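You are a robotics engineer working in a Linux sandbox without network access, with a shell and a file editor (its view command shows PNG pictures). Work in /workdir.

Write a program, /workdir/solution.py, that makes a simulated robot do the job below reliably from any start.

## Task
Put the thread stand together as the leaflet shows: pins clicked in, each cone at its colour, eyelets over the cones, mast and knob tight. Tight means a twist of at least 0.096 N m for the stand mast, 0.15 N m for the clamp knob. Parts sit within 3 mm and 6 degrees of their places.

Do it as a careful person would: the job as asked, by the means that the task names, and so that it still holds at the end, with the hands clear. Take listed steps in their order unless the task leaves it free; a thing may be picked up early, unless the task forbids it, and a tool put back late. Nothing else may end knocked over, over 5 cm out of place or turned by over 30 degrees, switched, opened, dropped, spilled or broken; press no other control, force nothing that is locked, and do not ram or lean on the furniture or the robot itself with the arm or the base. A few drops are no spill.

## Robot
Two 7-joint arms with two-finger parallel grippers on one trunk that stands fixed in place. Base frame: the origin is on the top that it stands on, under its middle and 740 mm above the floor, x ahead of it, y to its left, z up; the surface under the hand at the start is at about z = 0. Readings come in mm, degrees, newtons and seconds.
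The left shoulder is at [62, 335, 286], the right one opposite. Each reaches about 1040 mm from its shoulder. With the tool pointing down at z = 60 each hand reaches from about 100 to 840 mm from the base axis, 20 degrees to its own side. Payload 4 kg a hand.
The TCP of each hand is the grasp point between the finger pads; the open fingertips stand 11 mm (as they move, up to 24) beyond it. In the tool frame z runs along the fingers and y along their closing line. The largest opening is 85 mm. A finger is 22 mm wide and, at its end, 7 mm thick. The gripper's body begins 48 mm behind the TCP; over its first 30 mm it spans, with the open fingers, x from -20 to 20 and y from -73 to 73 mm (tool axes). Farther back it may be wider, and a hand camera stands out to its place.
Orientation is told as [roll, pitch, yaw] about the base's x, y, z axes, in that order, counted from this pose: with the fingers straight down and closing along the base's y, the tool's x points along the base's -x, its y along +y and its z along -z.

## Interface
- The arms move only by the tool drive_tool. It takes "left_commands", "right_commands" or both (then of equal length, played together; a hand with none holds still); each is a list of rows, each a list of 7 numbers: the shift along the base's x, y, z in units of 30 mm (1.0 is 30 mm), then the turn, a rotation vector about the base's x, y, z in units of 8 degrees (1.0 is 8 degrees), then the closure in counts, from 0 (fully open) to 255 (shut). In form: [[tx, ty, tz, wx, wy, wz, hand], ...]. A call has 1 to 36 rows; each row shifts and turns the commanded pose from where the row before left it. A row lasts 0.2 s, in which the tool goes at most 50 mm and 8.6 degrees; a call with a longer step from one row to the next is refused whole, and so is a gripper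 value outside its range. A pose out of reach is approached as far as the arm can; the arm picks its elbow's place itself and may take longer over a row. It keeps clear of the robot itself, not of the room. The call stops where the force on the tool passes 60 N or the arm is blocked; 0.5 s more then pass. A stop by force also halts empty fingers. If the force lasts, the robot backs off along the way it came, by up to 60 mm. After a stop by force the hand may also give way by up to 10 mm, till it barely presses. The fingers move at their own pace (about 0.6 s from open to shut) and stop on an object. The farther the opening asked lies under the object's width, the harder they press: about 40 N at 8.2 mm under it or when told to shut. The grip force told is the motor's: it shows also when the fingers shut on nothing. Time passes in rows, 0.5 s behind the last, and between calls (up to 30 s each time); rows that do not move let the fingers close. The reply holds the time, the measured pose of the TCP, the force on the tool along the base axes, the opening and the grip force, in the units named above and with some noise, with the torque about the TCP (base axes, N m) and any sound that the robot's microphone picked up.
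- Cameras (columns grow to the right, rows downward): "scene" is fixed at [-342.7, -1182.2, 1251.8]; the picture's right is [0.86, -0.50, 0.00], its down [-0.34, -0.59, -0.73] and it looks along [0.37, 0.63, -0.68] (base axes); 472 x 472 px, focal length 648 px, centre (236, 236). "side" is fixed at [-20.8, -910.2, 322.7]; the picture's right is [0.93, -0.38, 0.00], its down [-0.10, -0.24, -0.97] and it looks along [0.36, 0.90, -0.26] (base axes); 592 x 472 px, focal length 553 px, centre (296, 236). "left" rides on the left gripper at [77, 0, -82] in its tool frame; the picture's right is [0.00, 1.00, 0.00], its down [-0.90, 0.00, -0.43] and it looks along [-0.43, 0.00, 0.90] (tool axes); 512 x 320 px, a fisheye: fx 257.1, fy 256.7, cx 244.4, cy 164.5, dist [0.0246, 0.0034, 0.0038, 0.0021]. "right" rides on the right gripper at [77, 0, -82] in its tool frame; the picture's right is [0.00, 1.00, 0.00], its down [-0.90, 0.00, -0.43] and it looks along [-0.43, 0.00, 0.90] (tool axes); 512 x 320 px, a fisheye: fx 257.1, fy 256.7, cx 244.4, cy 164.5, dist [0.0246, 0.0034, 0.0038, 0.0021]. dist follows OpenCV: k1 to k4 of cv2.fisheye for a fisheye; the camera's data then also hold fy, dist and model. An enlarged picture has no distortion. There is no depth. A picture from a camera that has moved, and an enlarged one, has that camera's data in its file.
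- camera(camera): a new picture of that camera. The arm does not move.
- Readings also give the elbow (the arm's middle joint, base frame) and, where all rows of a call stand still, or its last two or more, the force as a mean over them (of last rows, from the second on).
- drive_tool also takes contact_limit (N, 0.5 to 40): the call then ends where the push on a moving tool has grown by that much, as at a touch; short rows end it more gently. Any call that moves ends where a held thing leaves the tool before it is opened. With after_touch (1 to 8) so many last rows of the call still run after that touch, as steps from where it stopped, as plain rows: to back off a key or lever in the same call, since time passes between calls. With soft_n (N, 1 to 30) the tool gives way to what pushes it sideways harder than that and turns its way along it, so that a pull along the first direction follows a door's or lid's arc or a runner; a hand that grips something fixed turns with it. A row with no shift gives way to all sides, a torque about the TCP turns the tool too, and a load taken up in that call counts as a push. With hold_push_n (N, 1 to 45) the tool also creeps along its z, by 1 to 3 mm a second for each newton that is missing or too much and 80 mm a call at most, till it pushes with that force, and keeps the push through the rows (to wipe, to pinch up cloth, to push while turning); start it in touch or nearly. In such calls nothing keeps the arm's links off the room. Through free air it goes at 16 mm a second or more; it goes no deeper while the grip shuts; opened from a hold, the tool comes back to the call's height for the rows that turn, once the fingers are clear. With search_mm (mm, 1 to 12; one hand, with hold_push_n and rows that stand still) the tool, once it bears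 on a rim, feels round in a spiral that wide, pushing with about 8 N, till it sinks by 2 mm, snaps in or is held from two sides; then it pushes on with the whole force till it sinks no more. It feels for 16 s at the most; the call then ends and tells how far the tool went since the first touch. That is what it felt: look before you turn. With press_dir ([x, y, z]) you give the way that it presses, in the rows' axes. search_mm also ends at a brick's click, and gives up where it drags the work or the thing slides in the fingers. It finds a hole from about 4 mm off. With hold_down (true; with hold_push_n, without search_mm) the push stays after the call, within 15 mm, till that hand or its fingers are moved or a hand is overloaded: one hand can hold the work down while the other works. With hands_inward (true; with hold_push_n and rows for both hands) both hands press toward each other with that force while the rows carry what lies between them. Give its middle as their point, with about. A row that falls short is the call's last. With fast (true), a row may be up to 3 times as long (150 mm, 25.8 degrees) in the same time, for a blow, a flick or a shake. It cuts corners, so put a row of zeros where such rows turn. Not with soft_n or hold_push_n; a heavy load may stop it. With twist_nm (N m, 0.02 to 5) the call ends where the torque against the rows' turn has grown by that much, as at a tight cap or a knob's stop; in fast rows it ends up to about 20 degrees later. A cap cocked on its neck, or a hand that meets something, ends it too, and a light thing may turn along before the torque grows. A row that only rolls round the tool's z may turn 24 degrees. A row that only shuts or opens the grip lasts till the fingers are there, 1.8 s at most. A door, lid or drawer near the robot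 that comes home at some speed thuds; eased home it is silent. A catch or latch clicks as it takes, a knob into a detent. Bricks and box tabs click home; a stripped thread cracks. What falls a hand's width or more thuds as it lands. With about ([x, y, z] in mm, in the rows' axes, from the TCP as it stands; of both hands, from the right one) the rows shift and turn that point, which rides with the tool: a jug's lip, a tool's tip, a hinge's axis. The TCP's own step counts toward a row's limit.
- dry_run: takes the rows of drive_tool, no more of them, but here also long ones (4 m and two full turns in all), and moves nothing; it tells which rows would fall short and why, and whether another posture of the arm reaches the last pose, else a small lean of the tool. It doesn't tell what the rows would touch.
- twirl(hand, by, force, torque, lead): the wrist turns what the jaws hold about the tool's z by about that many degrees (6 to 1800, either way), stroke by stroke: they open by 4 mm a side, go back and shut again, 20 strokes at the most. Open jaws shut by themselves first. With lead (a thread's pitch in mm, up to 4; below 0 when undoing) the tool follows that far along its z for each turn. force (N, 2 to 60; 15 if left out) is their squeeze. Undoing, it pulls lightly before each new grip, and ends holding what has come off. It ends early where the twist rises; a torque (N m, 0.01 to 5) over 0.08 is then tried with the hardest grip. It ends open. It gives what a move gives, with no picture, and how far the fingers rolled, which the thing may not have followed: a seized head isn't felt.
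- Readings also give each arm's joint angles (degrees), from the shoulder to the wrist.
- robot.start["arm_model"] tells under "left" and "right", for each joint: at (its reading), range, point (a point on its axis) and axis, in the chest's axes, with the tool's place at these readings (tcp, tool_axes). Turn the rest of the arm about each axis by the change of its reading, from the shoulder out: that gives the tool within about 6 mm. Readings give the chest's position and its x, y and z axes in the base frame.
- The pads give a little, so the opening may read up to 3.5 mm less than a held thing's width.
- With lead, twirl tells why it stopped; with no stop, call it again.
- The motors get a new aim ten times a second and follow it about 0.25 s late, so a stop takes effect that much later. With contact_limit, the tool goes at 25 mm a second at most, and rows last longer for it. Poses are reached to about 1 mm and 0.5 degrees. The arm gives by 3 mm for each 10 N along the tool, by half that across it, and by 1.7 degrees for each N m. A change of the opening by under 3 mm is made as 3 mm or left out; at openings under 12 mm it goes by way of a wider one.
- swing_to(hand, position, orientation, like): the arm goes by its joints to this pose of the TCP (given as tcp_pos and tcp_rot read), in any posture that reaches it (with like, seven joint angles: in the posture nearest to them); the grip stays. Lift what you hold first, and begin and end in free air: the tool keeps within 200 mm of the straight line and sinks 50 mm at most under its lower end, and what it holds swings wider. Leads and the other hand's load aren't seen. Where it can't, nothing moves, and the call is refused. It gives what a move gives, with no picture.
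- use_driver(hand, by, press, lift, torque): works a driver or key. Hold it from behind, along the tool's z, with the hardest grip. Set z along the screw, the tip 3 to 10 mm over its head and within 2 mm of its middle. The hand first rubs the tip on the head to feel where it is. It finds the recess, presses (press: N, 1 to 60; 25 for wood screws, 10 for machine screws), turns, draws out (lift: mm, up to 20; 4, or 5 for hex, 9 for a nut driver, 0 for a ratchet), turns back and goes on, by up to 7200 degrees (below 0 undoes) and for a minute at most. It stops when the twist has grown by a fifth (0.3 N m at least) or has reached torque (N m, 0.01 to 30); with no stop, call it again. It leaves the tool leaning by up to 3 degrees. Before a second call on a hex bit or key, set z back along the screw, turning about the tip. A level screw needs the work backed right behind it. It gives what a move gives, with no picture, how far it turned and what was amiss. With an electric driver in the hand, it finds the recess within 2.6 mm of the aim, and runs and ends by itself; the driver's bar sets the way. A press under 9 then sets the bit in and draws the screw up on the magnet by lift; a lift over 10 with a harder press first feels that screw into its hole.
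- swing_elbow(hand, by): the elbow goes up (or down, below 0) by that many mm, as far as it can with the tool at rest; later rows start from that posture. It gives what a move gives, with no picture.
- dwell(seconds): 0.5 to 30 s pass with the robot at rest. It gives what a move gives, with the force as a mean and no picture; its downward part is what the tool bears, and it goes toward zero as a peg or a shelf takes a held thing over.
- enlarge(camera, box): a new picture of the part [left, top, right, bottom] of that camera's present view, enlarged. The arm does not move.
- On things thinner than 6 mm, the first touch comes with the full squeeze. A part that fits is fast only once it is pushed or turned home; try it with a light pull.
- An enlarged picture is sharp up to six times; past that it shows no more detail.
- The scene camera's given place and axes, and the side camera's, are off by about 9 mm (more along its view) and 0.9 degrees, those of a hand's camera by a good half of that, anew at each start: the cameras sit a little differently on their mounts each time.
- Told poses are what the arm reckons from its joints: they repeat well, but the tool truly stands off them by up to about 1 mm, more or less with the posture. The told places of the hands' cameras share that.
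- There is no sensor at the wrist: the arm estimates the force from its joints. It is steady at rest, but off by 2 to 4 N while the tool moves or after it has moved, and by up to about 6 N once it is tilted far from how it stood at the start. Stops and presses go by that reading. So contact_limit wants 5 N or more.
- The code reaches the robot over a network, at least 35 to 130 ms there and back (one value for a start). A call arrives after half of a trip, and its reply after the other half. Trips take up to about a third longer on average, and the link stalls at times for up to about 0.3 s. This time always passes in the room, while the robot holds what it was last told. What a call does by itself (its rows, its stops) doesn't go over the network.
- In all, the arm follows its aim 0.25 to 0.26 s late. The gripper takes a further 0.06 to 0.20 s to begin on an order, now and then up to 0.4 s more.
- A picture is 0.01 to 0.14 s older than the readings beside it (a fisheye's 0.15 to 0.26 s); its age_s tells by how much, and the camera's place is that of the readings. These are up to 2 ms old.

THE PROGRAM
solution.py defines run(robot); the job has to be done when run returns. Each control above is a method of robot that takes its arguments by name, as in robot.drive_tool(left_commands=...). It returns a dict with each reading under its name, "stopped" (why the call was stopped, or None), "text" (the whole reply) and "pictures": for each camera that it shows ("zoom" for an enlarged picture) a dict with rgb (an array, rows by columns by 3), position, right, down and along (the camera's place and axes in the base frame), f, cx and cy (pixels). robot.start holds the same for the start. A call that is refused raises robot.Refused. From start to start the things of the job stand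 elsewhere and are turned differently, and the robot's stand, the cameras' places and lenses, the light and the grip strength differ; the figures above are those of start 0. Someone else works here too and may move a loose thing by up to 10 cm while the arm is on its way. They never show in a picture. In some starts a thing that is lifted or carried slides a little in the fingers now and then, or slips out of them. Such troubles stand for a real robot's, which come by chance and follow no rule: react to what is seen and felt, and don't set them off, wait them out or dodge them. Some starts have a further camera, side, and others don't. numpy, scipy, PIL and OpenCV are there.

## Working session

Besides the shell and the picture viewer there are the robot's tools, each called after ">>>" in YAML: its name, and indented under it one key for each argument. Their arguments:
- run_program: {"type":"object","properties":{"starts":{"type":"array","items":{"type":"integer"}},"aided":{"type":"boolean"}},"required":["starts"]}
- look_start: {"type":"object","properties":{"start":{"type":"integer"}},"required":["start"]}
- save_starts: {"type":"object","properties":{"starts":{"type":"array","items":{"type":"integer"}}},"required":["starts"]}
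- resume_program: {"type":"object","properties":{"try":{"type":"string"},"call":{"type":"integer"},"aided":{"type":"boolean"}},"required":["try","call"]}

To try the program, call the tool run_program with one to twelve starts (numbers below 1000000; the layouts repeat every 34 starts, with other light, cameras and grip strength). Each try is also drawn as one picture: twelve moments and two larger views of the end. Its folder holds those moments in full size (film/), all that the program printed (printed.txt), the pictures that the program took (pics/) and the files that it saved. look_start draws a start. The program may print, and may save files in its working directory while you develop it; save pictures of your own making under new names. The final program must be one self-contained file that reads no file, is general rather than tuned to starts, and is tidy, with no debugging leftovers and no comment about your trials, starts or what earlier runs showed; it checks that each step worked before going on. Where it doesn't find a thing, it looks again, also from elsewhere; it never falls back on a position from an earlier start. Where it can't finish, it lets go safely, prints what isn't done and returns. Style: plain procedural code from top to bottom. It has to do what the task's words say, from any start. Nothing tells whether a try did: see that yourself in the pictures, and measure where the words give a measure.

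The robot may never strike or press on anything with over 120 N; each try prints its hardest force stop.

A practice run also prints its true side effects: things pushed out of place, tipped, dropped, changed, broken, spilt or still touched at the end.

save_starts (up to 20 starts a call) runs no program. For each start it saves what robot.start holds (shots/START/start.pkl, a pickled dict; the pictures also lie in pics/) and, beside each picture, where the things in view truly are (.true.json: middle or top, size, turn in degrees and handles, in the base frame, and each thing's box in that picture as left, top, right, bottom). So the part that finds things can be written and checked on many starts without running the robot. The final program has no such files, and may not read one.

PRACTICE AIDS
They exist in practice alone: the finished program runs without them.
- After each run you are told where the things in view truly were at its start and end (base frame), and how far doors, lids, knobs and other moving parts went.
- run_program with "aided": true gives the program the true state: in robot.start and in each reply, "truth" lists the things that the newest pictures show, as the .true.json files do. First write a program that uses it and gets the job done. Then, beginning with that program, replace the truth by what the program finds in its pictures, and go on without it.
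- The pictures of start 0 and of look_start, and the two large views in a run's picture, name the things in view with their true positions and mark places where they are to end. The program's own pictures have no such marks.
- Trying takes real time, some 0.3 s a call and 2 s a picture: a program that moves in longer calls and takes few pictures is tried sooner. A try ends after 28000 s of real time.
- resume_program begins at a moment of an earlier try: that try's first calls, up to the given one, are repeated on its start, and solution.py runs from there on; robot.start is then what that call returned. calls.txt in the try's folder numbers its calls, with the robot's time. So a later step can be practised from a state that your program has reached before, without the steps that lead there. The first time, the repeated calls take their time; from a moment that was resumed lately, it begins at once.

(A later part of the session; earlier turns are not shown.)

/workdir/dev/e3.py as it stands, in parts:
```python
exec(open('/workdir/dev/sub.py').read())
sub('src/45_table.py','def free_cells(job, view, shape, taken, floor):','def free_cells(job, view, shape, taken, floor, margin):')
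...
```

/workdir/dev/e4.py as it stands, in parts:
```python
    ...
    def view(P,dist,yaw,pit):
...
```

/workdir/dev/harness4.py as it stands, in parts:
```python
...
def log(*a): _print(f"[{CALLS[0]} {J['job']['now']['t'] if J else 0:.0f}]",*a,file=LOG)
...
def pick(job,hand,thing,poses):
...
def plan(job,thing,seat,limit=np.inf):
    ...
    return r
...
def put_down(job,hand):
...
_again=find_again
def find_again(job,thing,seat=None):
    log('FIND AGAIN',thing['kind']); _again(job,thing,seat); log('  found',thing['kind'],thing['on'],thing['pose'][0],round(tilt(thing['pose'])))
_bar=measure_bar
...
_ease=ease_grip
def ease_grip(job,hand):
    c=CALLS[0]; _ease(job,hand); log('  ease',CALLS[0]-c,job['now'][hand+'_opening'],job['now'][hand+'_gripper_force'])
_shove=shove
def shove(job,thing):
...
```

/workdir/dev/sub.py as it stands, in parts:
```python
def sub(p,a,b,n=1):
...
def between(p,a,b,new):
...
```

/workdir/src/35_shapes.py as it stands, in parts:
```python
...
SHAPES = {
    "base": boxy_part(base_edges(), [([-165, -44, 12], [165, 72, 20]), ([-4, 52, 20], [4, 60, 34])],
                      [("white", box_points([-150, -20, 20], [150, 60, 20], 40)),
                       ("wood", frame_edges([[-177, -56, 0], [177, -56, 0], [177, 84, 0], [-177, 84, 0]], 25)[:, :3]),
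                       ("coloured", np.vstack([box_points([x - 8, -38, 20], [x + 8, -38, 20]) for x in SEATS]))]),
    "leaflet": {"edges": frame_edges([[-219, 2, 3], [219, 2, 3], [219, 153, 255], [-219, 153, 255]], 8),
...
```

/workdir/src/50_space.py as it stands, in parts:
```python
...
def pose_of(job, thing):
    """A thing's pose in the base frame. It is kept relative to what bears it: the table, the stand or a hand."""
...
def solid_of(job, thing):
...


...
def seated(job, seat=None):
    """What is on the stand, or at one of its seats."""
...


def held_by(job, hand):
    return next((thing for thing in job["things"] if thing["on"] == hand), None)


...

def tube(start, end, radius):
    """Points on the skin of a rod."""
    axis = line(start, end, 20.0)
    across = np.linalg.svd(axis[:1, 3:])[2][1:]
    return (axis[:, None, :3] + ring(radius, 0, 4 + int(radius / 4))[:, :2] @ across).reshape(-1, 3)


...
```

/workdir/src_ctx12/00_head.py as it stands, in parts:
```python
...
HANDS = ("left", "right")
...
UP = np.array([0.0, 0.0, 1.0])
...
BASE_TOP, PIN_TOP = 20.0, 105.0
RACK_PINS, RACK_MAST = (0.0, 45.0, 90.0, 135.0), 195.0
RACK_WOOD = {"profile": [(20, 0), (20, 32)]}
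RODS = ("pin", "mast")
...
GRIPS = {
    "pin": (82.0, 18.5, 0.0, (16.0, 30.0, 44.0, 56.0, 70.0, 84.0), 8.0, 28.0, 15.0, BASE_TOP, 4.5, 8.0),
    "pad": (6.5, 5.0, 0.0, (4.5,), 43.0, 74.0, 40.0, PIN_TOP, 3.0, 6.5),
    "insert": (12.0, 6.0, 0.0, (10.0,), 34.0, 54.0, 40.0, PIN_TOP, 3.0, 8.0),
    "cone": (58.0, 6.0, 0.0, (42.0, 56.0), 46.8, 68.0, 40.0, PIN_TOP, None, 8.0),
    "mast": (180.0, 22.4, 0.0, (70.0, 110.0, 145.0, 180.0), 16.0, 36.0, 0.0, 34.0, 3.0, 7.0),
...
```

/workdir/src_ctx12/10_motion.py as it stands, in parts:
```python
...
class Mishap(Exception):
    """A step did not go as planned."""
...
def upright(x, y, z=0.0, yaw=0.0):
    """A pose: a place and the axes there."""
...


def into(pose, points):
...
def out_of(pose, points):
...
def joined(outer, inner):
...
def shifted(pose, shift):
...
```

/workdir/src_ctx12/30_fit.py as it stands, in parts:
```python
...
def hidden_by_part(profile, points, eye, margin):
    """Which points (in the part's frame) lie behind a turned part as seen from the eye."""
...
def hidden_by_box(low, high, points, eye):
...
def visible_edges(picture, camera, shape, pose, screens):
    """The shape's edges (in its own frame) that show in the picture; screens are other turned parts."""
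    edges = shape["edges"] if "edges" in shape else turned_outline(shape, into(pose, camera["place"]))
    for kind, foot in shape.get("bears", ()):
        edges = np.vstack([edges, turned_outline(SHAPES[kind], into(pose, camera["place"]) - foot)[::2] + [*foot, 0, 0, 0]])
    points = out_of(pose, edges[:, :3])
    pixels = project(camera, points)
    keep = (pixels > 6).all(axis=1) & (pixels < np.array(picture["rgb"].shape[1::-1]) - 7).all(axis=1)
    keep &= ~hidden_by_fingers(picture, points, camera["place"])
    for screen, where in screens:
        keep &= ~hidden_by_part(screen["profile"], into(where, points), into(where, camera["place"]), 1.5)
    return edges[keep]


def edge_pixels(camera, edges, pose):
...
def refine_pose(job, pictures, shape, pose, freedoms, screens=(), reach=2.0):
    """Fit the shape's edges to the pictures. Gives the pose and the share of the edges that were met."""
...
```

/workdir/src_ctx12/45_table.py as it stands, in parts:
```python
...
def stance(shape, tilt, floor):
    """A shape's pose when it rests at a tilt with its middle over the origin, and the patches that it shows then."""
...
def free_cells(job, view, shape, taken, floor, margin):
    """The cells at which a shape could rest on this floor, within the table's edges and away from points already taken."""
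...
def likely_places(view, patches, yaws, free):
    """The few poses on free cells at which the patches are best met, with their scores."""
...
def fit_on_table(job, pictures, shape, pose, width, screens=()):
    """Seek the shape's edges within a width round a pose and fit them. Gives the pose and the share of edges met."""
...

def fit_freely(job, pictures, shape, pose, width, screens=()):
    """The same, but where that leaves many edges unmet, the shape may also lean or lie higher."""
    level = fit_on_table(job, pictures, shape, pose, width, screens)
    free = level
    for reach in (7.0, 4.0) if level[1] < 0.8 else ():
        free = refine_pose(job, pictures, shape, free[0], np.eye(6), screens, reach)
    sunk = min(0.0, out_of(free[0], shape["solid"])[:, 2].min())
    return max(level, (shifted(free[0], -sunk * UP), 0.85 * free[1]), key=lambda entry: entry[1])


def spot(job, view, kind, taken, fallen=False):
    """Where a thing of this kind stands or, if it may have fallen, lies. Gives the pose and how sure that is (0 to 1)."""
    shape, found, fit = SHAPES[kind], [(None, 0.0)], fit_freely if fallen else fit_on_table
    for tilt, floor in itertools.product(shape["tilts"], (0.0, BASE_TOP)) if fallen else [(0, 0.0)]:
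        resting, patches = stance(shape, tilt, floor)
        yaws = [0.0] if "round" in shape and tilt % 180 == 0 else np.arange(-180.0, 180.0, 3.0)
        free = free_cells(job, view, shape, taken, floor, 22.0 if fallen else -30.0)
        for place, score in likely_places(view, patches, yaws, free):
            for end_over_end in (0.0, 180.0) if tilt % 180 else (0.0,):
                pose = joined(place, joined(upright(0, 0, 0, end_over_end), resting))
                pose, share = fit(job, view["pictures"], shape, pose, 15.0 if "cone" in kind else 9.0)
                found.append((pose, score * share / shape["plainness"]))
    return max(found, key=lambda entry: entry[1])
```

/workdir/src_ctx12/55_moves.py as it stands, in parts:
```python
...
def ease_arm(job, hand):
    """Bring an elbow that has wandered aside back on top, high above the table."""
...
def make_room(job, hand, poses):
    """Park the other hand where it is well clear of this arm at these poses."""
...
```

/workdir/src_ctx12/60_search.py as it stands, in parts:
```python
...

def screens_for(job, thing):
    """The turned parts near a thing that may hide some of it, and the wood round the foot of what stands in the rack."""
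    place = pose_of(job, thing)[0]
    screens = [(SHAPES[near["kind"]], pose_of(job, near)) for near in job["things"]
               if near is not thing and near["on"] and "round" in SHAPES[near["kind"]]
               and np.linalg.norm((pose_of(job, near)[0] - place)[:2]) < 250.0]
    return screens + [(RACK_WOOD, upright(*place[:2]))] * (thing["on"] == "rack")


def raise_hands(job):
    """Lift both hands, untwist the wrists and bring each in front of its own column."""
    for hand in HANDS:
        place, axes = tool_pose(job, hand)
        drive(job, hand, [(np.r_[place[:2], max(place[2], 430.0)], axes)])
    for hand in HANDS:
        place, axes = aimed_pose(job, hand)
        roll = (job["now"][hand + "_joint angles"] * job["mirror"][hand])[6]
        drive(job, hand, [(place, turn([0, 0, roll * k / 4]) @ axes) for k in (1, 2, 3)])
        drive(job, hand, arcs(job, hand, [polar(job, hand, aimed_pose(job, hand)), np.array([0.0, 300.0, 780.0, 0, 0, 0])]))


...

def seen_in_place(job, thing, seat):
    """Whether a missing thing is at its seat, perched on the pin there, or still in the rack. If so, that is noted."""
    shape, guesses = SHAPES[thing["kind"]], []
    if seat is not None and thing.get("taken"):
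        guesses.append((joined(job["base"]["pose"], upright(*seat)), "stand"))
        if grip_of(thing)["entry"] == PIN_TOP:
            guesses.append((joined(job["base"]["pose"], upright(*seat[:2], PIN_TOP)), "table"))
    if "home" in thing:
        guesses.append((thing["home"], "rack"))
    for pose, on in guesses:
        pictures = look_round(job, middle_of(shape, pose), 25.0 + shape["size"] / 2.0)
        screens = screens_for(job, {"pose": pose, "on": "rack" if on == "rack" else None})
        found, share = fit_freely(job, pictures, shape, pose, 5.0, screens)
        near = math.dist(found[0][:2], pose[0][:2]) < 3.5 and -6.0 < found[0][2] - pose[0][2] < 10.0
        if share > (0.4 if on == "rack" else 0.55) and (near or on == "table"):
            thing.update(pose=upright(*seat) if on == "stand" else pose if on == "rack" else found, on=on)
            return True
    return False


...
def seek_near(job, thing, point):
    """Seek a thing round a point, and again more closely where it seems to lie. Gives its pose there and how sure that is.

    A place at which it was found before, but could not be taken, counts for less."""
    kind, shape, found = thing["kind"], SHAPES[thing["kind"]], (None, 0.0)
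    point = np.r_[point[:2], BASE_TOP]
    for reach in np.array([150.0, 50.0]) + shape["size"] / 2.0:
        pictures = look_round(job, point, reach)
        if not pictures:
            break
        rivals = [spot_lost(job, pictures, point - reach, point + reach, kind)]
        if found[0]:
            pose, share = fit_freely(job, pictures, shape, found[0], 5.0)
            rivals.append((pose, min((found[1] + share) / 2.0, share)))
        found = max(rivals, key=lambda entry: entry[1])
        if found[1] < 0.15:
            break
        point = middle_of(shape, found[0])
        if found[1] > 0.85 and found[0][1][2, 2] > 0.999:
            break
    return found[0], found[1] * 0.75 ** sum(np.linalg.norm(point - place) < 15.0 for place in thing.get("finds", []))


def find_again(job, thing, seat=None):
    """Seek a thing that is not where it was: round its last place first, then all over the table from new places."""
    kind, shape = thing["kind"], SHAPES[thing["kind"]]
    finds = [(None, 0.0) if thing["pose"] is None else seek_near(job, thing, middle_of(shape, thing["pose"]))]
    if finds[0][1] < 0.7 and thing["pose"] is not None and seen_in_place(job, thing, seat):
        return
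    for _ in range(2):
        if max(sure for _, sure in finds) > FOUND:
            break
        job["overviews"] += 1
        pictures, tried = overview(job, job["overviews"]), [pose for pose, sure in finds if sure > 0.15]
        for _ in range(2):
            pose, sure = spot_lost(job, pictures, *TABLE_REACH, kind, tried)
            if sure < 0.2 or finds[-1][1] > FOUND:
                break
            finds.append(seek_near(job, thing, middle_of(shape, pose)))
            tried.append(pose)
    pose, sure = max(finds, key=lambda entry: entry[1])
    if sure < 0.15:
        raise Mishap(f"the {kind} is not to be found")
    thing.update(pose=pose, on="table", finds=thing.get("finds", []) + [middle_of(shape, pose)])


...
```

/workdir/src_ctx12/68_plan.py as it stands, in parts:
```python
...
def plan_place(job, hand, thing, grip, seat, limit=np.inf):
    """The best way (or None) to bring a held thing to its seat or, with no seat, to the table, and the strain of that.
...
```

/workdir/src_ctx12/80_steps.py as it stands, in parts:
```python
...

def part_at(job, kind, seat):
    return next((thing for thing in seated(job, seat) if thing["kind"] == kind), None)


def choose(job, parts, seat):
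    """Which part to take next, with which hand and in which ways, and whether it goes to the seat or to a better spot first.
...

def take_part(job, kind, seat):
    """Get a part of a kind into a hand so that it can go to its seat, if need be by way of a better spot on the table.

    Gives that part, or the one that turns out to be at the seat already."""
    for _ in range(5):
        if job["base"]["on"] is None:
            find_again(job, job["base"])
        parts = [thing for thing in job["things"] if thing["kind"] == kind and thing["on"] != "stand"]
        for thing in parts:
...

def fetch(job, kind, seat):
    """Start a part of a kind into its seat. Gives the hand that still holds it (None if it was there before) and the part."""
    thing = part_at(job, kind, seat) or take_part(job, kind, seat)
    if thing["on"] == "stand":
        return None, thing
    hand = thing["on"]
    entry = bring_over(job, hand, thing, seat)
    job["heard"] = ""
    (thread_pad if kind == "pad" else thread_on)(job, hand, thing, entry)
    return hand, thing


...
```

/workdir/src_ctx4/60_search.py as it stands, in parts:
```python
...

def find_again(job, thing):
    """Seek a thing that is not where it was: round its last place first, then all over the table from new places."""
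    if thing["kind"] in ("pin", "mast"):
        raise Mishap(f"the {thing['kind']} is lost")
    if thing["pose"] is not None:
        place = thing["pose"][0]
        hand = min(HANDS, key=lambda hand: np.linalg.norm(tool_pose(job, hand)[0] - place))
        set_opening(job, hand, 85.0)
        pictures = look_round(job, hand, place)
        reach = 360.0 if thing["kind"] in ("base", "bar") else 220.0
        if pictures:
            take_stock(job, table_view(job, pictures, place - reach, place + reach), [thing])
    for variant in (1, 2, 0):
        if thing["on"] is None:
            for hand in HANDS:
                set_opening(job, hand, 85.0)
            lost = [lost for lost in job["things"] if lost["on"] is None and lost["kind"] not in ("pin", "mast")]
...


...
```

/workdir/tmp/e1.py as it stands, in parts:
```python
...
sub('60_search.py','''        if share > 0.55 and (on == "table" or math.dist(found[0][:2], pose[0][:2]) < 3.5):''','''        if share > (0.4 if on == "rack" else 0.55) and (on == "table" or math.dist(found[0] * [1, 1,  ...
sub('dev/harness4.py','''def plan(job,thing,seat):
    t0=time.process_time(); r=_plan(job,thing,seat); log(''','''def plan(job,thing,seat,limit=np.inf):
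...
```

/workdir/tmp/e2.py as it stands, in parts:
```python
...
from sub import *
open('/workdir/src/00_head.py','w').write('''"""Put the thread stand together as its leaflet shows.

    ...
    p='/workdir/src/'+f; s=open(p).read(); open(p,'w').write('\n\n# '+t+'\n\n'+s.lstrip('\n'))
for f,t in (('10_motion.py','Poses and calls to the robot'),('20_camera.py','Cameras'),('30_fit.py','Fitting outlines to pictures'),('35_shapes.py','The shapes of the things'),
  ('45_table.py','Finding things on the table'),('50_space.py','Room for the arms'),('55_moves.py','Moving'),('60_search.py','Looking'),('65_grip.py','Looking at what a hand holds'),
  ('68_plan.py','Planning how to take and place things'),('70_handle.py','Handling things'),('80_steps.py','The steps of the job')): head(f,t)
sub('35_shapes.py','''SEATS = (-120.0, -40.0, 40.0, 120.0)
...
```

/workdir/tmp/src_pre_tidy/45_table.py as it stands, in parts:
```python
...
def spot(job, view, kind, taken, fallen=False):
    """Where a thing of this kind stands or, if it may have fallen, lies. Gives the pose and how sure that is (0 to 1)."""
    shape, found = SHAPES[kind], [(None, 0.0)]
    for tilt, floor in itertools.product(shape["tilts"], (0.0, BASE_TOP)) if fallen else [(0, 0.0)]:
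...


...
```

```bash
cd /workdir && cat > tmp/e.py <<'EOF'
exec(open('/workdir/dev/sub.py').read())
between('80_steps.py','def take_part','def fetch','''def take_up(job, hand, thing, picking, placing):
    ease_arm(job, hand)
    make_room(job, hand, picking + placing)
    pick(job, hand, thing, picking)


def make_way(job, thing):
    """Make room round a thing that no hand can take: set a part next to it elsewhere, or else push the thing itself away."""
    solid = cKDTree(solid_of(job, thing))
    parts = [(solid.query(solid_of(job, part))[0].min(), part) for part in job["things"]
             if part is not thing and part["on"] == "table" and part["kind"].split()[-1] in GRIPS]
    for _, part in sorted((entry for entry in parts if entry[0] < 45.0), key=lambda entry: entry[0]):
        _, hand, picking, placing = plan(job, part, None)
        if hand:
            take_up(job, hand, part, picking, placing)
            put_down(job, hand)
            return
    shove(job, thing)


def take_part(job, kind, seat):
    """Get a part of a kind into a hand so that it can go to its seat, if need be by way of a better spot on the table.

    Whatever has been lost is sought first. Gives that part, or the one that turns out to be at the seat already."""
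    for _ in range(6):
        parts = [thing for thing in job["things"] if thing["kind"] == kind and thing["on"] != "stand"]
        for thing in job["things"]:
            wanted = thing["kind"] == kind
            if wanted and thing["on"] in HANDS and plan_place(job, thing["on"], thing, thing["pose"], seat)[0]:
                thing["seat"] = seat
                return thing
            if thing["on"] in HANDS:
                put_down(job, thing["on"])
            if thing["on"] is None and (thing["pose"] is not None or wanted and all(part["on"] is None for part in parts)):
                find_again(job, thing)
        if part_at(job, kind, seat):
            return part_at(job, kind, seat)
        thing, hand, picking, placing, goal = choose(job, parts, seat)
        if thing is None:
            raise Mishap(f"no hand can take the {kind}")
        if hand is None:
            make_way(job, thing)
            continue
        take_up(job, hand, thing, picking, placing)
        if goal is None:
            put_down(job, hand)
    raise Mishap(f"the {kind} cannot be brought to its seat")


''')
sub('80_steps.py','thing = part_at(job, kind, seat) or take_part(job, kind, seat)','thing = take_part(job, kind, seat)')
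sub('60_search.py','def seen_in_place(job, thing, seat):','def seen_in_place(job, thing):')
sub('60_search.py','''    shape, guesses = SHAPES[thing["kind"]], []
    if seat is not None and thing.get("taken"):''','''    shape, seat, guesses = SHAPES[thing["kind"]], thing.get("seat"), []
    if seat is not None:''')
sub('60_search.py','def find_again(job, thing, seat=None):','def find_again(job, thing):')
sub('60_search.py','seen_in_place(job, thing, seat):','seen_in_place(job, thing):')
sub('dev/harness4.py','''def find_again(job,thing,seat=None):
    log('FIND AGAIN',thing['kind']); _again(job,thing,seat)''','''def find_again(job,thing):
    log('FIND AGAIN',thing['kind']); _again(job,thing)''')
sub('dev/harness4.py','''c=CALLS[0]; _ease(job,hand); log('  ease',CALLS[0]-c,job['now'][hand+'_opening'],job['now'][hand+'_gripper_force'])''','''c=CALLS[0]; r=_ease(job,hand); log('  ease',CALLS[0]-c,job['now'][hand+'_opening'],job['now'][hand+'_gripper_force']); return r''')
open('/workdir/dev/harness4.py','a').write('''_way=make_way
def make_way(job,thing):
    log('MAKE WAY',thing['kind'],thing['pose'][0]); _way(job,thing)
''')
EOF
python3 tmp/e.py; cat dev/f1.py; cat dev/p6.py; wc -l dev/falls.txt; cat dev/E; cat dev/t7.py | head -30
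```

```text
# detector on saved first views; args: kind filter; montage of the fits
exec(open('/workdir/dev/off.py').read())
from multiprocessing import Pool
cv2.setNumThreads(1)
def one(a):
    f,kind=a.split(':'); D=pickle.load(open(f'/workdir/runs/{f}.pkl','rb'))
    E=D.get('edges') or pickle.load(open(sorted(glob.glob('/workdir/runs/'+f.split('/')[0]+'/job*.pkl'),key=os.path.getmtime)[-1],'rb')).get('edges',[])
    job=dict(mount=D['mount'],things=D['things'],shoulder=D['shoulder'],base=D['things'][0],edges=E); t0=time.time()
    pose,sure=detect(job,D,kind)
    if pose is None: return a+' None',np.zeros((200,200,3),np.uint8)
    m=middle_of(SHAPES[kind],pose); p=min(D['P'],key=lambda p:np.linalg.norm(unit(m-p['position'])-p['along'])); c=project(camera_of(p,job['mount'][p['hand']]),m); k=int(p['f']*(.9 if kind in('mast','bar') else .5))
    im=cv2.resize(cv2.getRectSubPix(overlay(job,p,SHAPES[kind],pose),(k,k),tuple(map(float,c))),(200,200),interpolation=cv2.INTER_AREA)
    cv2.putText(im,f"{f[1:3]}_{f[9:].replace('view','')} {sure:.2f}",(2,12),0,.45,(255,255,0))
    return f"{f[1:3]}_{f[9:].replace('view','')} {m.round().astype(int).tolist()} t{np.degrees(np.arccos(np.clip(pose[1][2,2],-1,1))):.0f} {sure:.2f} {time.time()-t0:.0f}s",im
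def detect(job,D,kind):
    return spot_lost(job,D['P'],D['low'],D['high'],kind)
    return spot(job,table_view(job,D['P'],D['low'],D['high'],obstacles(job,[job['base']])),kind,obstacles(job),True)
L=[l.strip() for l in open('/workdir/dev/falls.txt') if any(k in l for k in sys.argv[1:])]
with Pool(2) as P: R=P.map(one,L,1)
print('; '.join(r[0] for r in R)); mont([r[1] for r in R],7)
exec(open('/workdir/dev/p5.py').read().split("if __name__=='__main__':\n  for R")[0])
ims=[]
for a in sys.argv[1:]:
    R,c,kind=a.split(':'); R='040_start'+R if '_' not in R else R; c=int(c)
    job,t,s=lostthing(R,c,kind); _,D=jobview(R,c); print(R,c,t['pose'][0],t['pose'][1][:,2],round(s,2)); why(job,t,(0,-30,30))
    m=middle_of(SHAPES[kind],t['pose']); p=min(D['P'],key=lambda p:np.linalg.norm(unit(m-p['position'])-p['along']))
    ims.append(cv2.resize(overlay(job,p,SHAPES[kind],t['pose']),(330,330),interpolation=cv2.INTER_AREA))
mont(ims,4)
50 dev/falls.txt
#!/bin/bash
# compact event log
grep -E "DROP|SHOVE|PRINT|FAILED|found|PUT DOWN|Trace|Error" runs/$1/log.txt | sed -E 's/ +/ /g; s/PRINT //; s/the //g' | cut -c1-${W:-110} | awk '{k=$0; sub(/^\[[0-9 ]*\] */,"",k); if(k==p||k==q){n++}else{if(n)print "   +"n; n=0; print $0}; q=p; p=k} END{if(n)print "   +"n}'
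exec(open('/workdir/dev/off.py').read())
sys.path.insert(0,'/workdir/dev'); from lay import layout
for R in RUNS:
    G,job=load(R); P=[p for p in G['D'] if p['tag']=='survey']
    kinds = ["base", "leaflet", "rack", "bar", *(colour + " cone" for colour in COLOURS), *["pad"] * 4, *["insert"] * 4, "knob", *["pin"] * 4, "mast"]
    job['things']=[dict(kind=k,on=None,pose=None) for k in kinds]; job['base']=job['things'][0]
    if os.path.exists(R+'/things.pkl'): job['things'],job['walls']=pickle.load(open(R+'/things.pkl','rb')); job['base']=job['things'][0]
    else:
        j0=dict(job,mount={h:np.zeros(6) for h in HANDS}); v=table_view(j0,P,*TABLE_REACH); print([(n[:2],round(l)) for n,l in table_walls(v)],[(lambda r:(r[0][0][:2],round(r[1],2)))(spot(j0,v,k,trunk_points(job))) for k in kinds[:3]])
        v=table_view(job,P,*TABLE_REACH); job['walls']=table_walls(v); take_stock(job,v,job['things'][:-5])
        for t,x in zip(job['things'][-5:],(*RACK_PINS,RACK_MAST)): t.update(pose=joined(job['things'][2]['pose'],upright(x,0,6)),on='rack')
        pickle.dump((job['things'],job['walls']),open(R+'/things.pkl','wb'))
    out=[]; t0=time.time()
    for name,action,args in steps():
        kind=args[0] if len(args)==2 else {'click_pin':'pin','screw_mast':'mast','lay_bar':'bar','clamp_bar':'knob'}[action.__name__]; seat=args[-1]
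        plans=[(*plan(job,t,seat),t) for t in job['things'] if t['kind']==kind and t['on'] in('table','rack')]
        if not plans: out.append(kind[:3]+' LOST'); continue
        c,h,pk,pl,t=min(plans,key=lambda e:e[0]); out.append(f"{kind[:3]} {h and h[0]}{c:.0f}"+(f"p{tool_angles(pk[0][1])[1]:.0f}" if h and abs(tool_angles(pk[0][1])[1])>1 else '')); t.update(on='stand',pose=upright(*seat))
    stand=seated(job,np.array([0,56.])); out.append(str([round(easiest(job,h,fork_options(job['base']['pose'],e),FORK,obstacles(job,stand))[1],0) for h in HANDS for e in(-1,1)]))
    print(R[-7:],' '.join(out),round(time.time()-t0))
```

```bash
cd /workdir && cat > tmp/e.py <<'EOF'
exec(open('/workdir/dev/sub.py').read())
sub('80_steps.py','''def part_at(job, kind, seat):
    return next((thing for thing in seated(job, seat) if thing["kind"] == kind), None)


''','')
sub('50_space.py','def held_by(','''def part_at(job, kind, seat):
    return next((thing for thing in seated(job, seat) if thing["kind"] == kind), None)


def held_by(''')
sub('60_search.py','    if seat is not None:\n','    if seat is not None and not part_at(job, thing["kind"], seat):\n')
EOF
python3 tmp/e.py
# first views after drops in batch 040
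for r in runs/040_start*; do awk -v r=$(basename $r) '/DROP/{k=$4; if($5=="cone")k=$4" cone"; w=1} /SPOTF/&&w{sub(/\[/,"",$1); print r"/view"sprintf("%03d",$1)":"k; w=0}' $r/log.txt; done | grep -E "pin|insert" > dev/falls40.txt; wc -l dev/falls40.txt
sed -i "s#open('/workdir/dev/falls.txt')#open('/workdir/dev/'+os.environ.get('F','falls.txt'))#" dev/f1.py
time F=falls40.txt python3 dev/f1.py :pin :insert; cp tmp/m.png tmp/before.png
```

```text
37 dev/falls40.txt
40_122/165 [324, -7, 23] t90 0.43 7s; 40_122/339 [427, 180, 22] t0 0.90 2s; 40_123/123 [201, -50, 3] t90 0.53 7s; 40_123/425 [428, -104, 3] t90 0.39 7s; 40_123/667 [291, -223, 50] t4 0.21 7s; 40_123/778 [618, 247, 22] t0 0.94 1s; 40_123/838 [408, 26, 24] t88 0.45 4s; 40_123/905 [180, -106, 22] t0 0.92 4s; 40_124/117 [459, -119, 3] t90 0.47 6s; 40_124/207 [423, -152, 3] t90 0.53 7s; 40_124/413 [256, -31, 31] t108 0.25 4s; 40_124/527 [522, 266, 22] t0 0.89 2s; 40_124/588 [454, 362, 22] t0 0.87 2s; 40_125/126 [359, -3, 23] t90 0.68 7s; 40_125/271 [329, -126, 69] t1 0.26 7s; 40_125/422 [385, 19, 34] t93 0.41 4s; 40_125/613 [310, -78, 28] t98 0.29 4s; 40_126/194 [429, -30, 52] t1 0.19 7s; 40_126/405 [364, 588, 22] t0 0.88 1s; 40_126/465 [266, 51, 37] t99 0.25 4s; 40_126/580 [230, -87, 37] t99 0.33 4s; 40_127/115 [450, -2, 3] t90 0.48 7s; 40_127/180 [406, -37, 3] t90 0.61 7s; 40_128/114 [379, 3, 3] t90 0.51 8s; 40_128/229 [382, 5, 3] t90 0.50 7s; 40_128/412 [518, 384, 17] t99 0.52 4s; 40_128/450 [262, 280, 17] t99 0.18 4s; 40_129/115 [409, -40, 3] t90 0.68 6s; 40_129/211 [366, 157, 23] t90 0.65 7s; 40_129/572 [381, 280, 22] t0 0.80 3s; 40_129/645 [299, 198, 40] t104 0.42 4s; 40_130/130 [339, 101, 23] t90 0.82 7s; 40_130/223 [308, -12, 23] t90 0.64 7s; 40_130/421 [333, 332, 17] t99 0.77 1s; 40_130/458 [410, 266, 21]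 t113 0.38 4s; 40_130/686 [292, 114, 42] t0 0.85 4s; 40_130/752 [372, 221, 22] t180 0.80 4s
real	1m32.130s
user	2m57.067s
sys	0m4.467s
```

View /workdir/tmp/m.png

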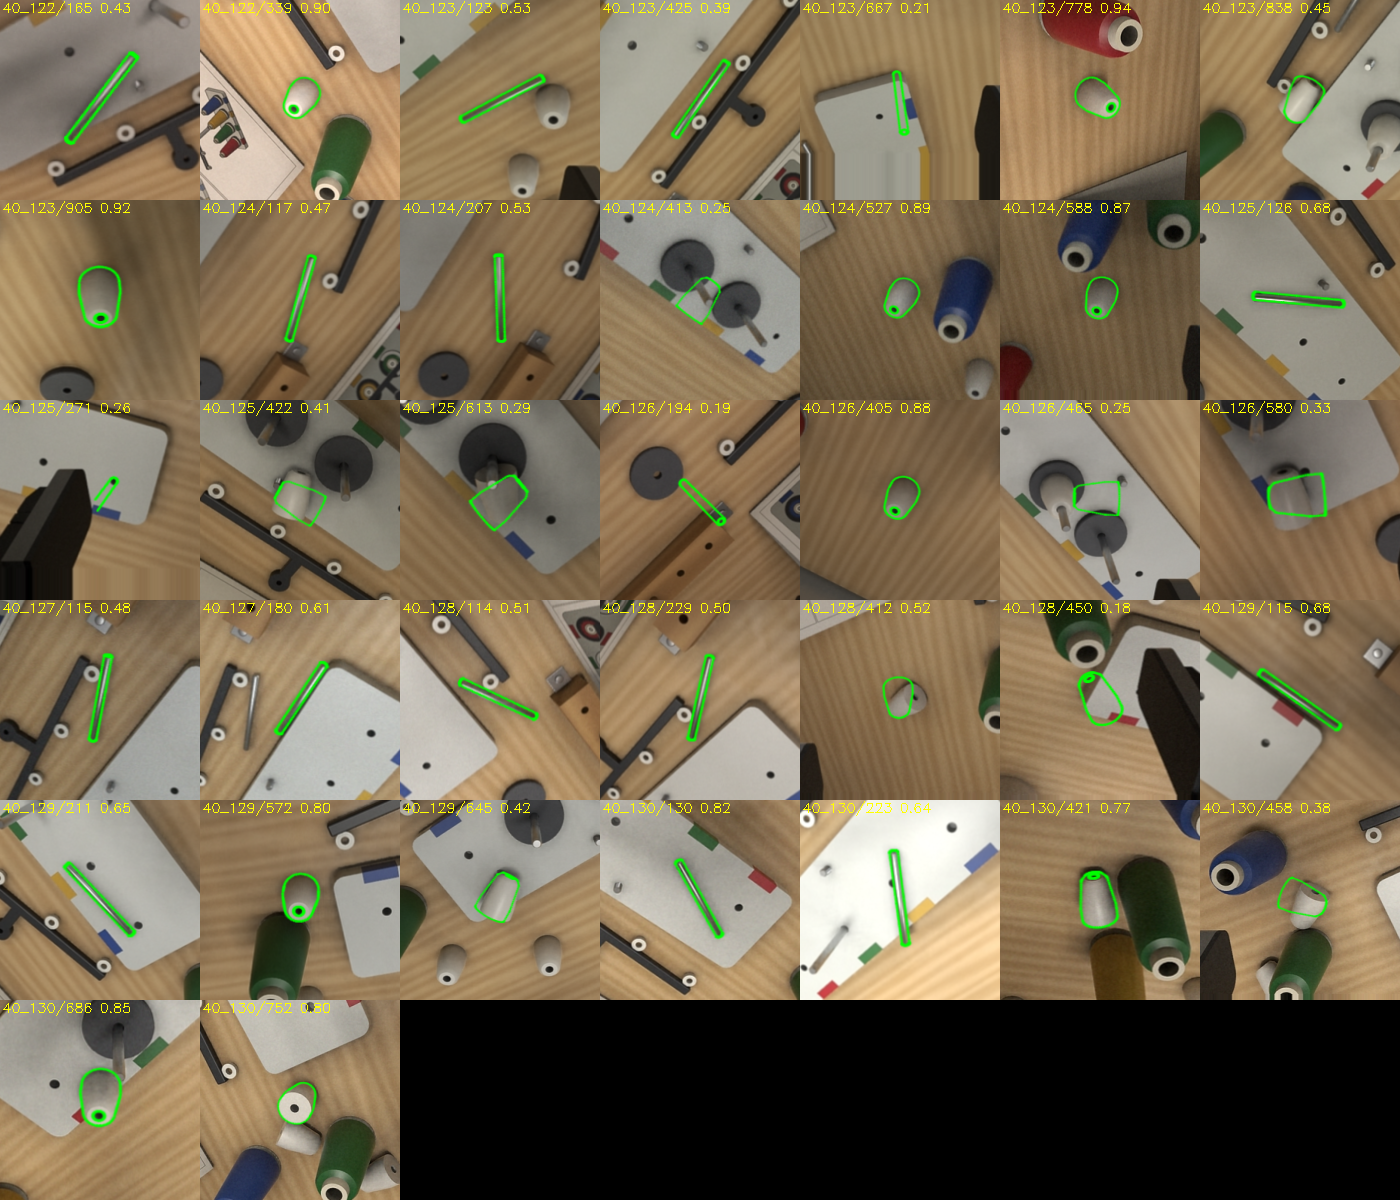

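```bash
cd /workdir && cat > tmp/e.py <<'EOF'
exec(open('/workdir/dev/sub.py').read())
sub('30_fit.py','''    for screen, where in screens:
        keep &= ~hidden_by_part(screen["profile"], into(where, points), into(where, camera["place"]), 1.5)
''','''    for screen, where in screens:
        behind, eye = into(where, points), into(where, camera["place"])
        keep &= ~(hidden_by_box(*screen["box"], behind, eye) if "box" in screen
                  else hidden_by_part(screen["profile"], behind, eye, 1.5))
''')
sub('30_fit.py','screens are other turned parts.','screens are other things that may hide them.')
sub('00_head.py','RACK_WOOD = {"profile": [(20, 0), (20, 32)]}','RACK_WOOD, BASE_BLOCK = {"profile": [(20, 0), (20, 32)]}, {"box": ([-163, -44, 0], [163, 72, 19])}')
between('60_search.py','def screens_for','def raise_hands','')
sub('50_space.py','def tube(','''def screens_for(job, thing):
    """What may hide some of a thing: the turned parts near it, the base, and the wood round its foot in the rack."""
    place = pose_of(job, thing)[0]
    screens = [(SHAPES[near["kind"]], pose_of(job, near)) for near in job["things"]
               if near is not thing and near["on"] and "round" in SHAPES[near["kind"]]
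               and np.linalg.norm((pose_of(job, near)[0] - place)[:2]) < 250.0]
    if thing["on"] == "rack":
        return screens + [(RACK_WOOD, upright(*place[:2]))]
    return screens + [(BASE_BLOCK, job["base"]["pose"])] * (thing is not job["base"] and job["base"]["on"] is not None)


def tube(''')
between('45_table.py','def spot(',None,'''def spot(job, view, kind, taken, fallen=False):
    """Where a thing of this kind stands or, if it may have fallen, lies. Gives the pose and how sure that is (0 to 1).

    The patches leave open which end of a lying thing is which, and of a stubby one even how it is turned."""
    shape, found, fit = SHAPES[kind], [(None, 0.0)], fit_freely if fallen else fit_on_table
    for tilt, floor in itertools.product(shape["tilts"], (0.0, BASE_TOP)) if fallen else [(0, 0.0)]:
        resting, patches = stance(shape, tilt, floor)
        yaws = [0.0] if "round" in shape and tilt % 180 == 0 else np.arange(-180.0, 180.0, 3.0)
        free = free_cells(job, view, shape, taken, floor, 22.0 if fallen else -30.0)
        for place, score in likely_places(view, patches, yaws, free):
            screens = screens_for(job, {"pose": place, "on": None}) if fallen else ()
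            for yaw in range(0, 360, 180 if shape["size"] > 50.0 else 36) if tilt % 180 else [0]:
                pose = joined(place, joined(upright(0, 0, 0, yaw), resting))
                pose, share = fit(job, view["pictures"], shape, pose, 15.0 if "cone" in kind else 9.0, screens)
                found.append((pose, score * share / shape["plainness"]))
    return max(found, key=lambda entry: entry[1])
''')
sub('60_search.py','fit_freely(job, pictures, shape, found[0], 5.0)','fit_freely(job, pictures, shape, found[0], 5.0, screens_for(job, dict(thing, pose=found[0])))')
EOF
python3 tmp/e.py; time F=falls40.txt python3 dev/f1.py :pin :insert
```

```text
40_122/165 [341, -76, 3] t90 0.54 10s; 40_122/339 [427, 180, 22] t0 0.90 12s; 40_123/123 [201, -50, 3] t90 0.53 10s; 40_123/425 [428, -104, 3] t90 0.39 11s; 40_123/667 [291, -223, 50] t4 0.23 11s; 40_123/778 [618, 247, 22] t0 0.94 2s; 40_123/838 [407, 28, 17] t98 0.69 23s; 40_123/905 [180, -106, 22] t0 0.92 22s; 40_124/117 [459, -119, 3] t90 0.47 8s; 40_124/207 [423, -152, 3] t90 0.53 9s; 40_124/413 [325, 111, 19] t104 0.52 24s; 40_124/527 [522, 266, 22] t0 0.89 17s; 40_124/588 [454, 362, 22] t0 0.87 12s; 40_125/126 [359, -3, 23] t90 0.68 10s; 40_125/271 [322, -131, 16] t94 0.36 12s; 40_125/422 [378, 142, 18] t101 0.48 27s; 40_125/613 [377, -161, 17] t91 0.57 27s; 40_126/194 [429, -30, 52] t1 0.19 13s; 40_126/405 [364, 588, 22] t0 0.88 3s; 40_126/465 [212, 197, 17] t84 0.43 26s; 40_126/580 [220, -81, 39] t99 0.72 25s; 40_127/115 [450, -2, 3] t90 0.48 11s; 40_127/180 [403, -37, 3] t90 0.68 11s; 40_128/114 [379, 3, 3] t90 0.51 11s; 40_128/229 [382, 5, 3] t90 0.50 11s; 40_128/412 [513, 387, 17] t99 0.98 22s; 40_128/450 [256, 262, 17] t92 0.47 25s; 40_129/115 [409, -40, 3] t90 0.67 11s; 40_129/211 [366, 157, 23] t90 0.65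 12s; 40_129/572 [381, 280, 22] t0 0.80 20s; 40_129/645 [381, 80, 19] t104 0.54 27s; 40_130/130 [339, 101, 23] t90 0.82 11s; 40_130/223 [308, -12, 23] t90 0.64 9s; 40_130/421 [333, 332, 17] t99 0.81 6s; 40_130/458 [400, 262, 17] t99 0.91 25s; 40_130/686 [292, 114, 42] t0 0.86 27s; 40_130/752 [372, 221, 22] t180 0.80 30s
real	5m6.611s
user	9m23.741s
sys	0m7.190s
```

View /workdir/tmp/m.png

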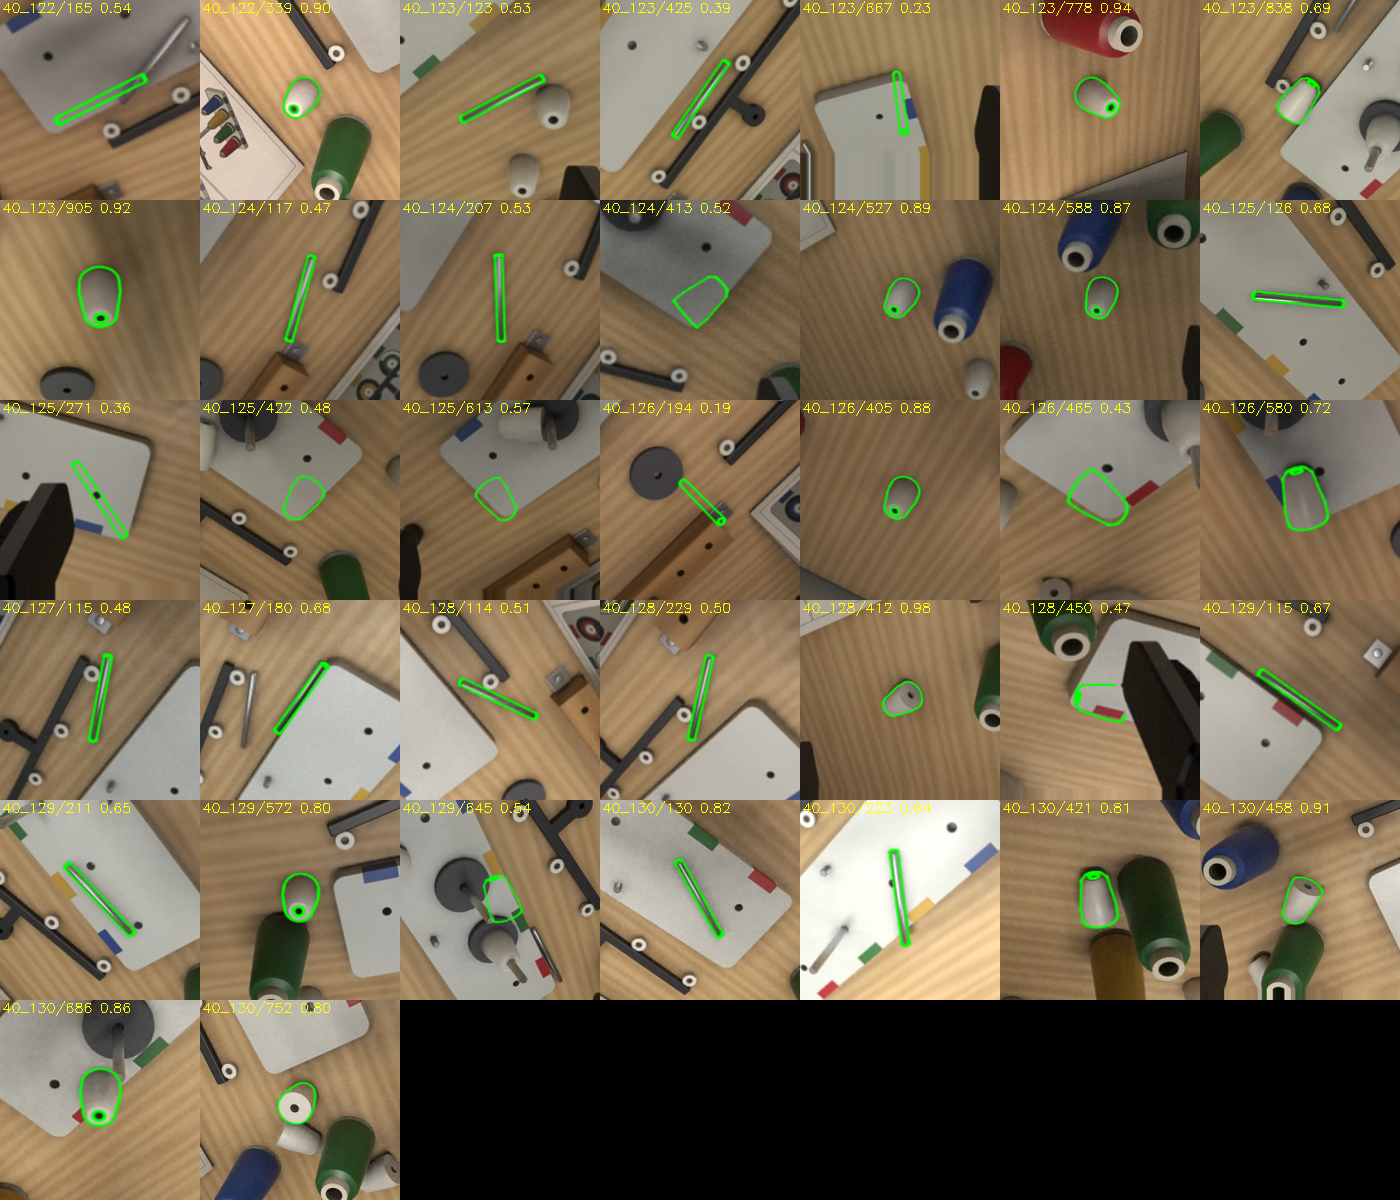

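```bash
cd /workdir && cat > tmp/e.py <<'EOF'
exec(open('/workdir/dev/sub.py').read())
between('45_table.py','            screens = screens_for(job, {"pose": place',None,'''            screens = screens_for(job, {"pose": place, "on": None}) if fallen else ()
            guesses = [joined(place, joined(upright(0, 0, 0, yaw), resting))
                       for yaw in (range(0, 360, 180 if shape["size"] > 50.0 else 36) if tilt % 180 else [0])]
            fits = [fit_on_table(job, view["pictures"], shape, guess, 15.0 if "cone" in kind else 9.0, screens)
                    for guess in guesses]
            for pose, share in sorted(fits, key=lambda entry: -entry[1])[:2]:
                if fallen:
                    pose, share = set_free(job, view["pictures"], shape, pose, share, screens)
                if not (fallen and in_base(job, shape, pose)):
                    found.append((pose, score * share / shape["plainness"]))
    return max(found, key=lambda entry: entry[1])
''')
sub('45_table.py','shape, found, fit = SHAPES[kind], [(None, 0.0)], fit_freely if fallen else fit_on_table','shape, found = SHAPES[kind], [(None, 0.0)]')
between('45_table.py','def fit_freely','def spot(','''def set_free(job, pictures, shape, pose, share, screens):
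    """Where a fit on the table leaves many edges unmet, the shape may also lean or lie higher. Gives the better fit."""
    free = (pose, share)
    for reach in (7.0, 4.0) if share < 0.8 else ():
        free = refine_pose(job, pictures, shape, free[0], np.eye(6), screens, reach)
    sunk = min(0.0, out_of(free[0], shape["solid"])[:, 2].min())
    return max((pose, share), (shifted(free[0], -sunk * UP), 0.85 * free[1]), key=lambda entry: entry[1])


def fit_freely(job, pictures, shape, pose, width, screens=()):
    return set_free(job, pictures, shape, *fit_on_table(job, pictures, shape, pose, width, screens), screens)


def in_base(job, shape, pose):
    """Whether the shape would reach into the stand's base, where nothing can be."""
    solid, (low, high) = into(job["base"]["pose"], out_of(pose, shape["solid"])), np.array(BASE_BLOCK["box"])
    return shape is not SHAPES["base"] and bool(((solid > low + [3, 4, -9]) & (solid < high - [3, 4, 4])).all(axis=1).any())


''')
sub('60_search.py','''            pose, share = fit_freely(job, pictures, shape, found[0], 5.0, screens_for(job, dict(thing, pose=found[0])))
            rivals.append((pose, min((found[1] + share) / 2.0, share)))''','''            pose, share = fit_freely(job, pictures, shape, found[0], 5.0, screens_for(job, dict(thing, pose=found[0])))
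            rivals.append((pose, min((found[1] + share) / 2.0, share) * (not in_base(job, shape, pose))))''')
EOF
python3 tmp/e.py; time F=falls40.txt python3 dev/f1.py :pin :insert
```

```text
40_122/165 [324, -7, 23] t90 0.43 10s; 40_122/339 [427, 180, 22] t0 0.90 8s; 40_123/123 [201, -50, 3] t90 0.53 11s; 40_123/425 [428, -104, 3] t90 0.39 11s; 40_123/667 [336, -394, 3] t90 0.18 12s; 40_123/778 [618, 247, 22] t0 0.94 2s; 40_123/838 [407, 28, 17] t98 0.69 15s; 40_123/905 [180, -106, 22] t0 0.92 15s; 40_124/117 [459, -119, 3] t90 0.47 9s; 40_124/207 [423, -152, 3] t90 0.53 10s; 40_124/413 [294, 53, 37] t99 0.27 15s; 40_124/527 [522, 266, 22] t0 0.89 10s; 40_124/588 [454, 362, 22] t0 0.87 8s; 40_125/126 [359, -3, 23] t90 0.68 10s; 40_125/271 [329, -126, 69] t1 0.26 12s; 40_125/422 [382, 12, 37] t99 0.44 16s; 40_125/613 [306, -81, 37] t99 0.28 17s; 40_126/194 [429, -30, 52] t1 0.19 13s; 40_126/405 [364, 588, 22] t0 0.88 2s; 40_126/465 [291, 36, 37] t99 0.30 16s; 40_126/580 [220, -81, 39] t99 0.72 16s; 40_127/115 [450, -2, 3] t90 0.48 12s; 40_127/180 [403, -37, 3] t90 0.68 11s; 40_128/114 [379, 3, 3] t90 0.51 12s; 40_128/229 [382, 5, 3] t90 0.50 12s; 40_128/412 [513, 387, 17] t99 0.98 15s; 40_128/450 [349, 280, 35] t114 0.17 17s; 40_129/115 [409, -40, 3] t90 0.67 11s; 40_129/211 [366, 157, 23] t90 0.65 13s; 40_129/572 [381, 280, 22] t0 0.80 13s; 40_129/645 [298, 198, 37] t97 0.46 18s; 40_130/130 [339, 101, 23] t90 0.82 11s; 40_130/223 [308, -12, 23] t90 0.64 9s; 40_130/421 [333, 332, 17] t99 0.81 4s; 40_130/458 [400, 262, 17] t99 0.91 16s; 40_130/686 [292, 114, 42] t0 0.86 17s; 40_130/752 [372, 221, 22] t180 0.80 18s
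real	3m51.341s
user	7m7.085s
sys	0m7.392s
```

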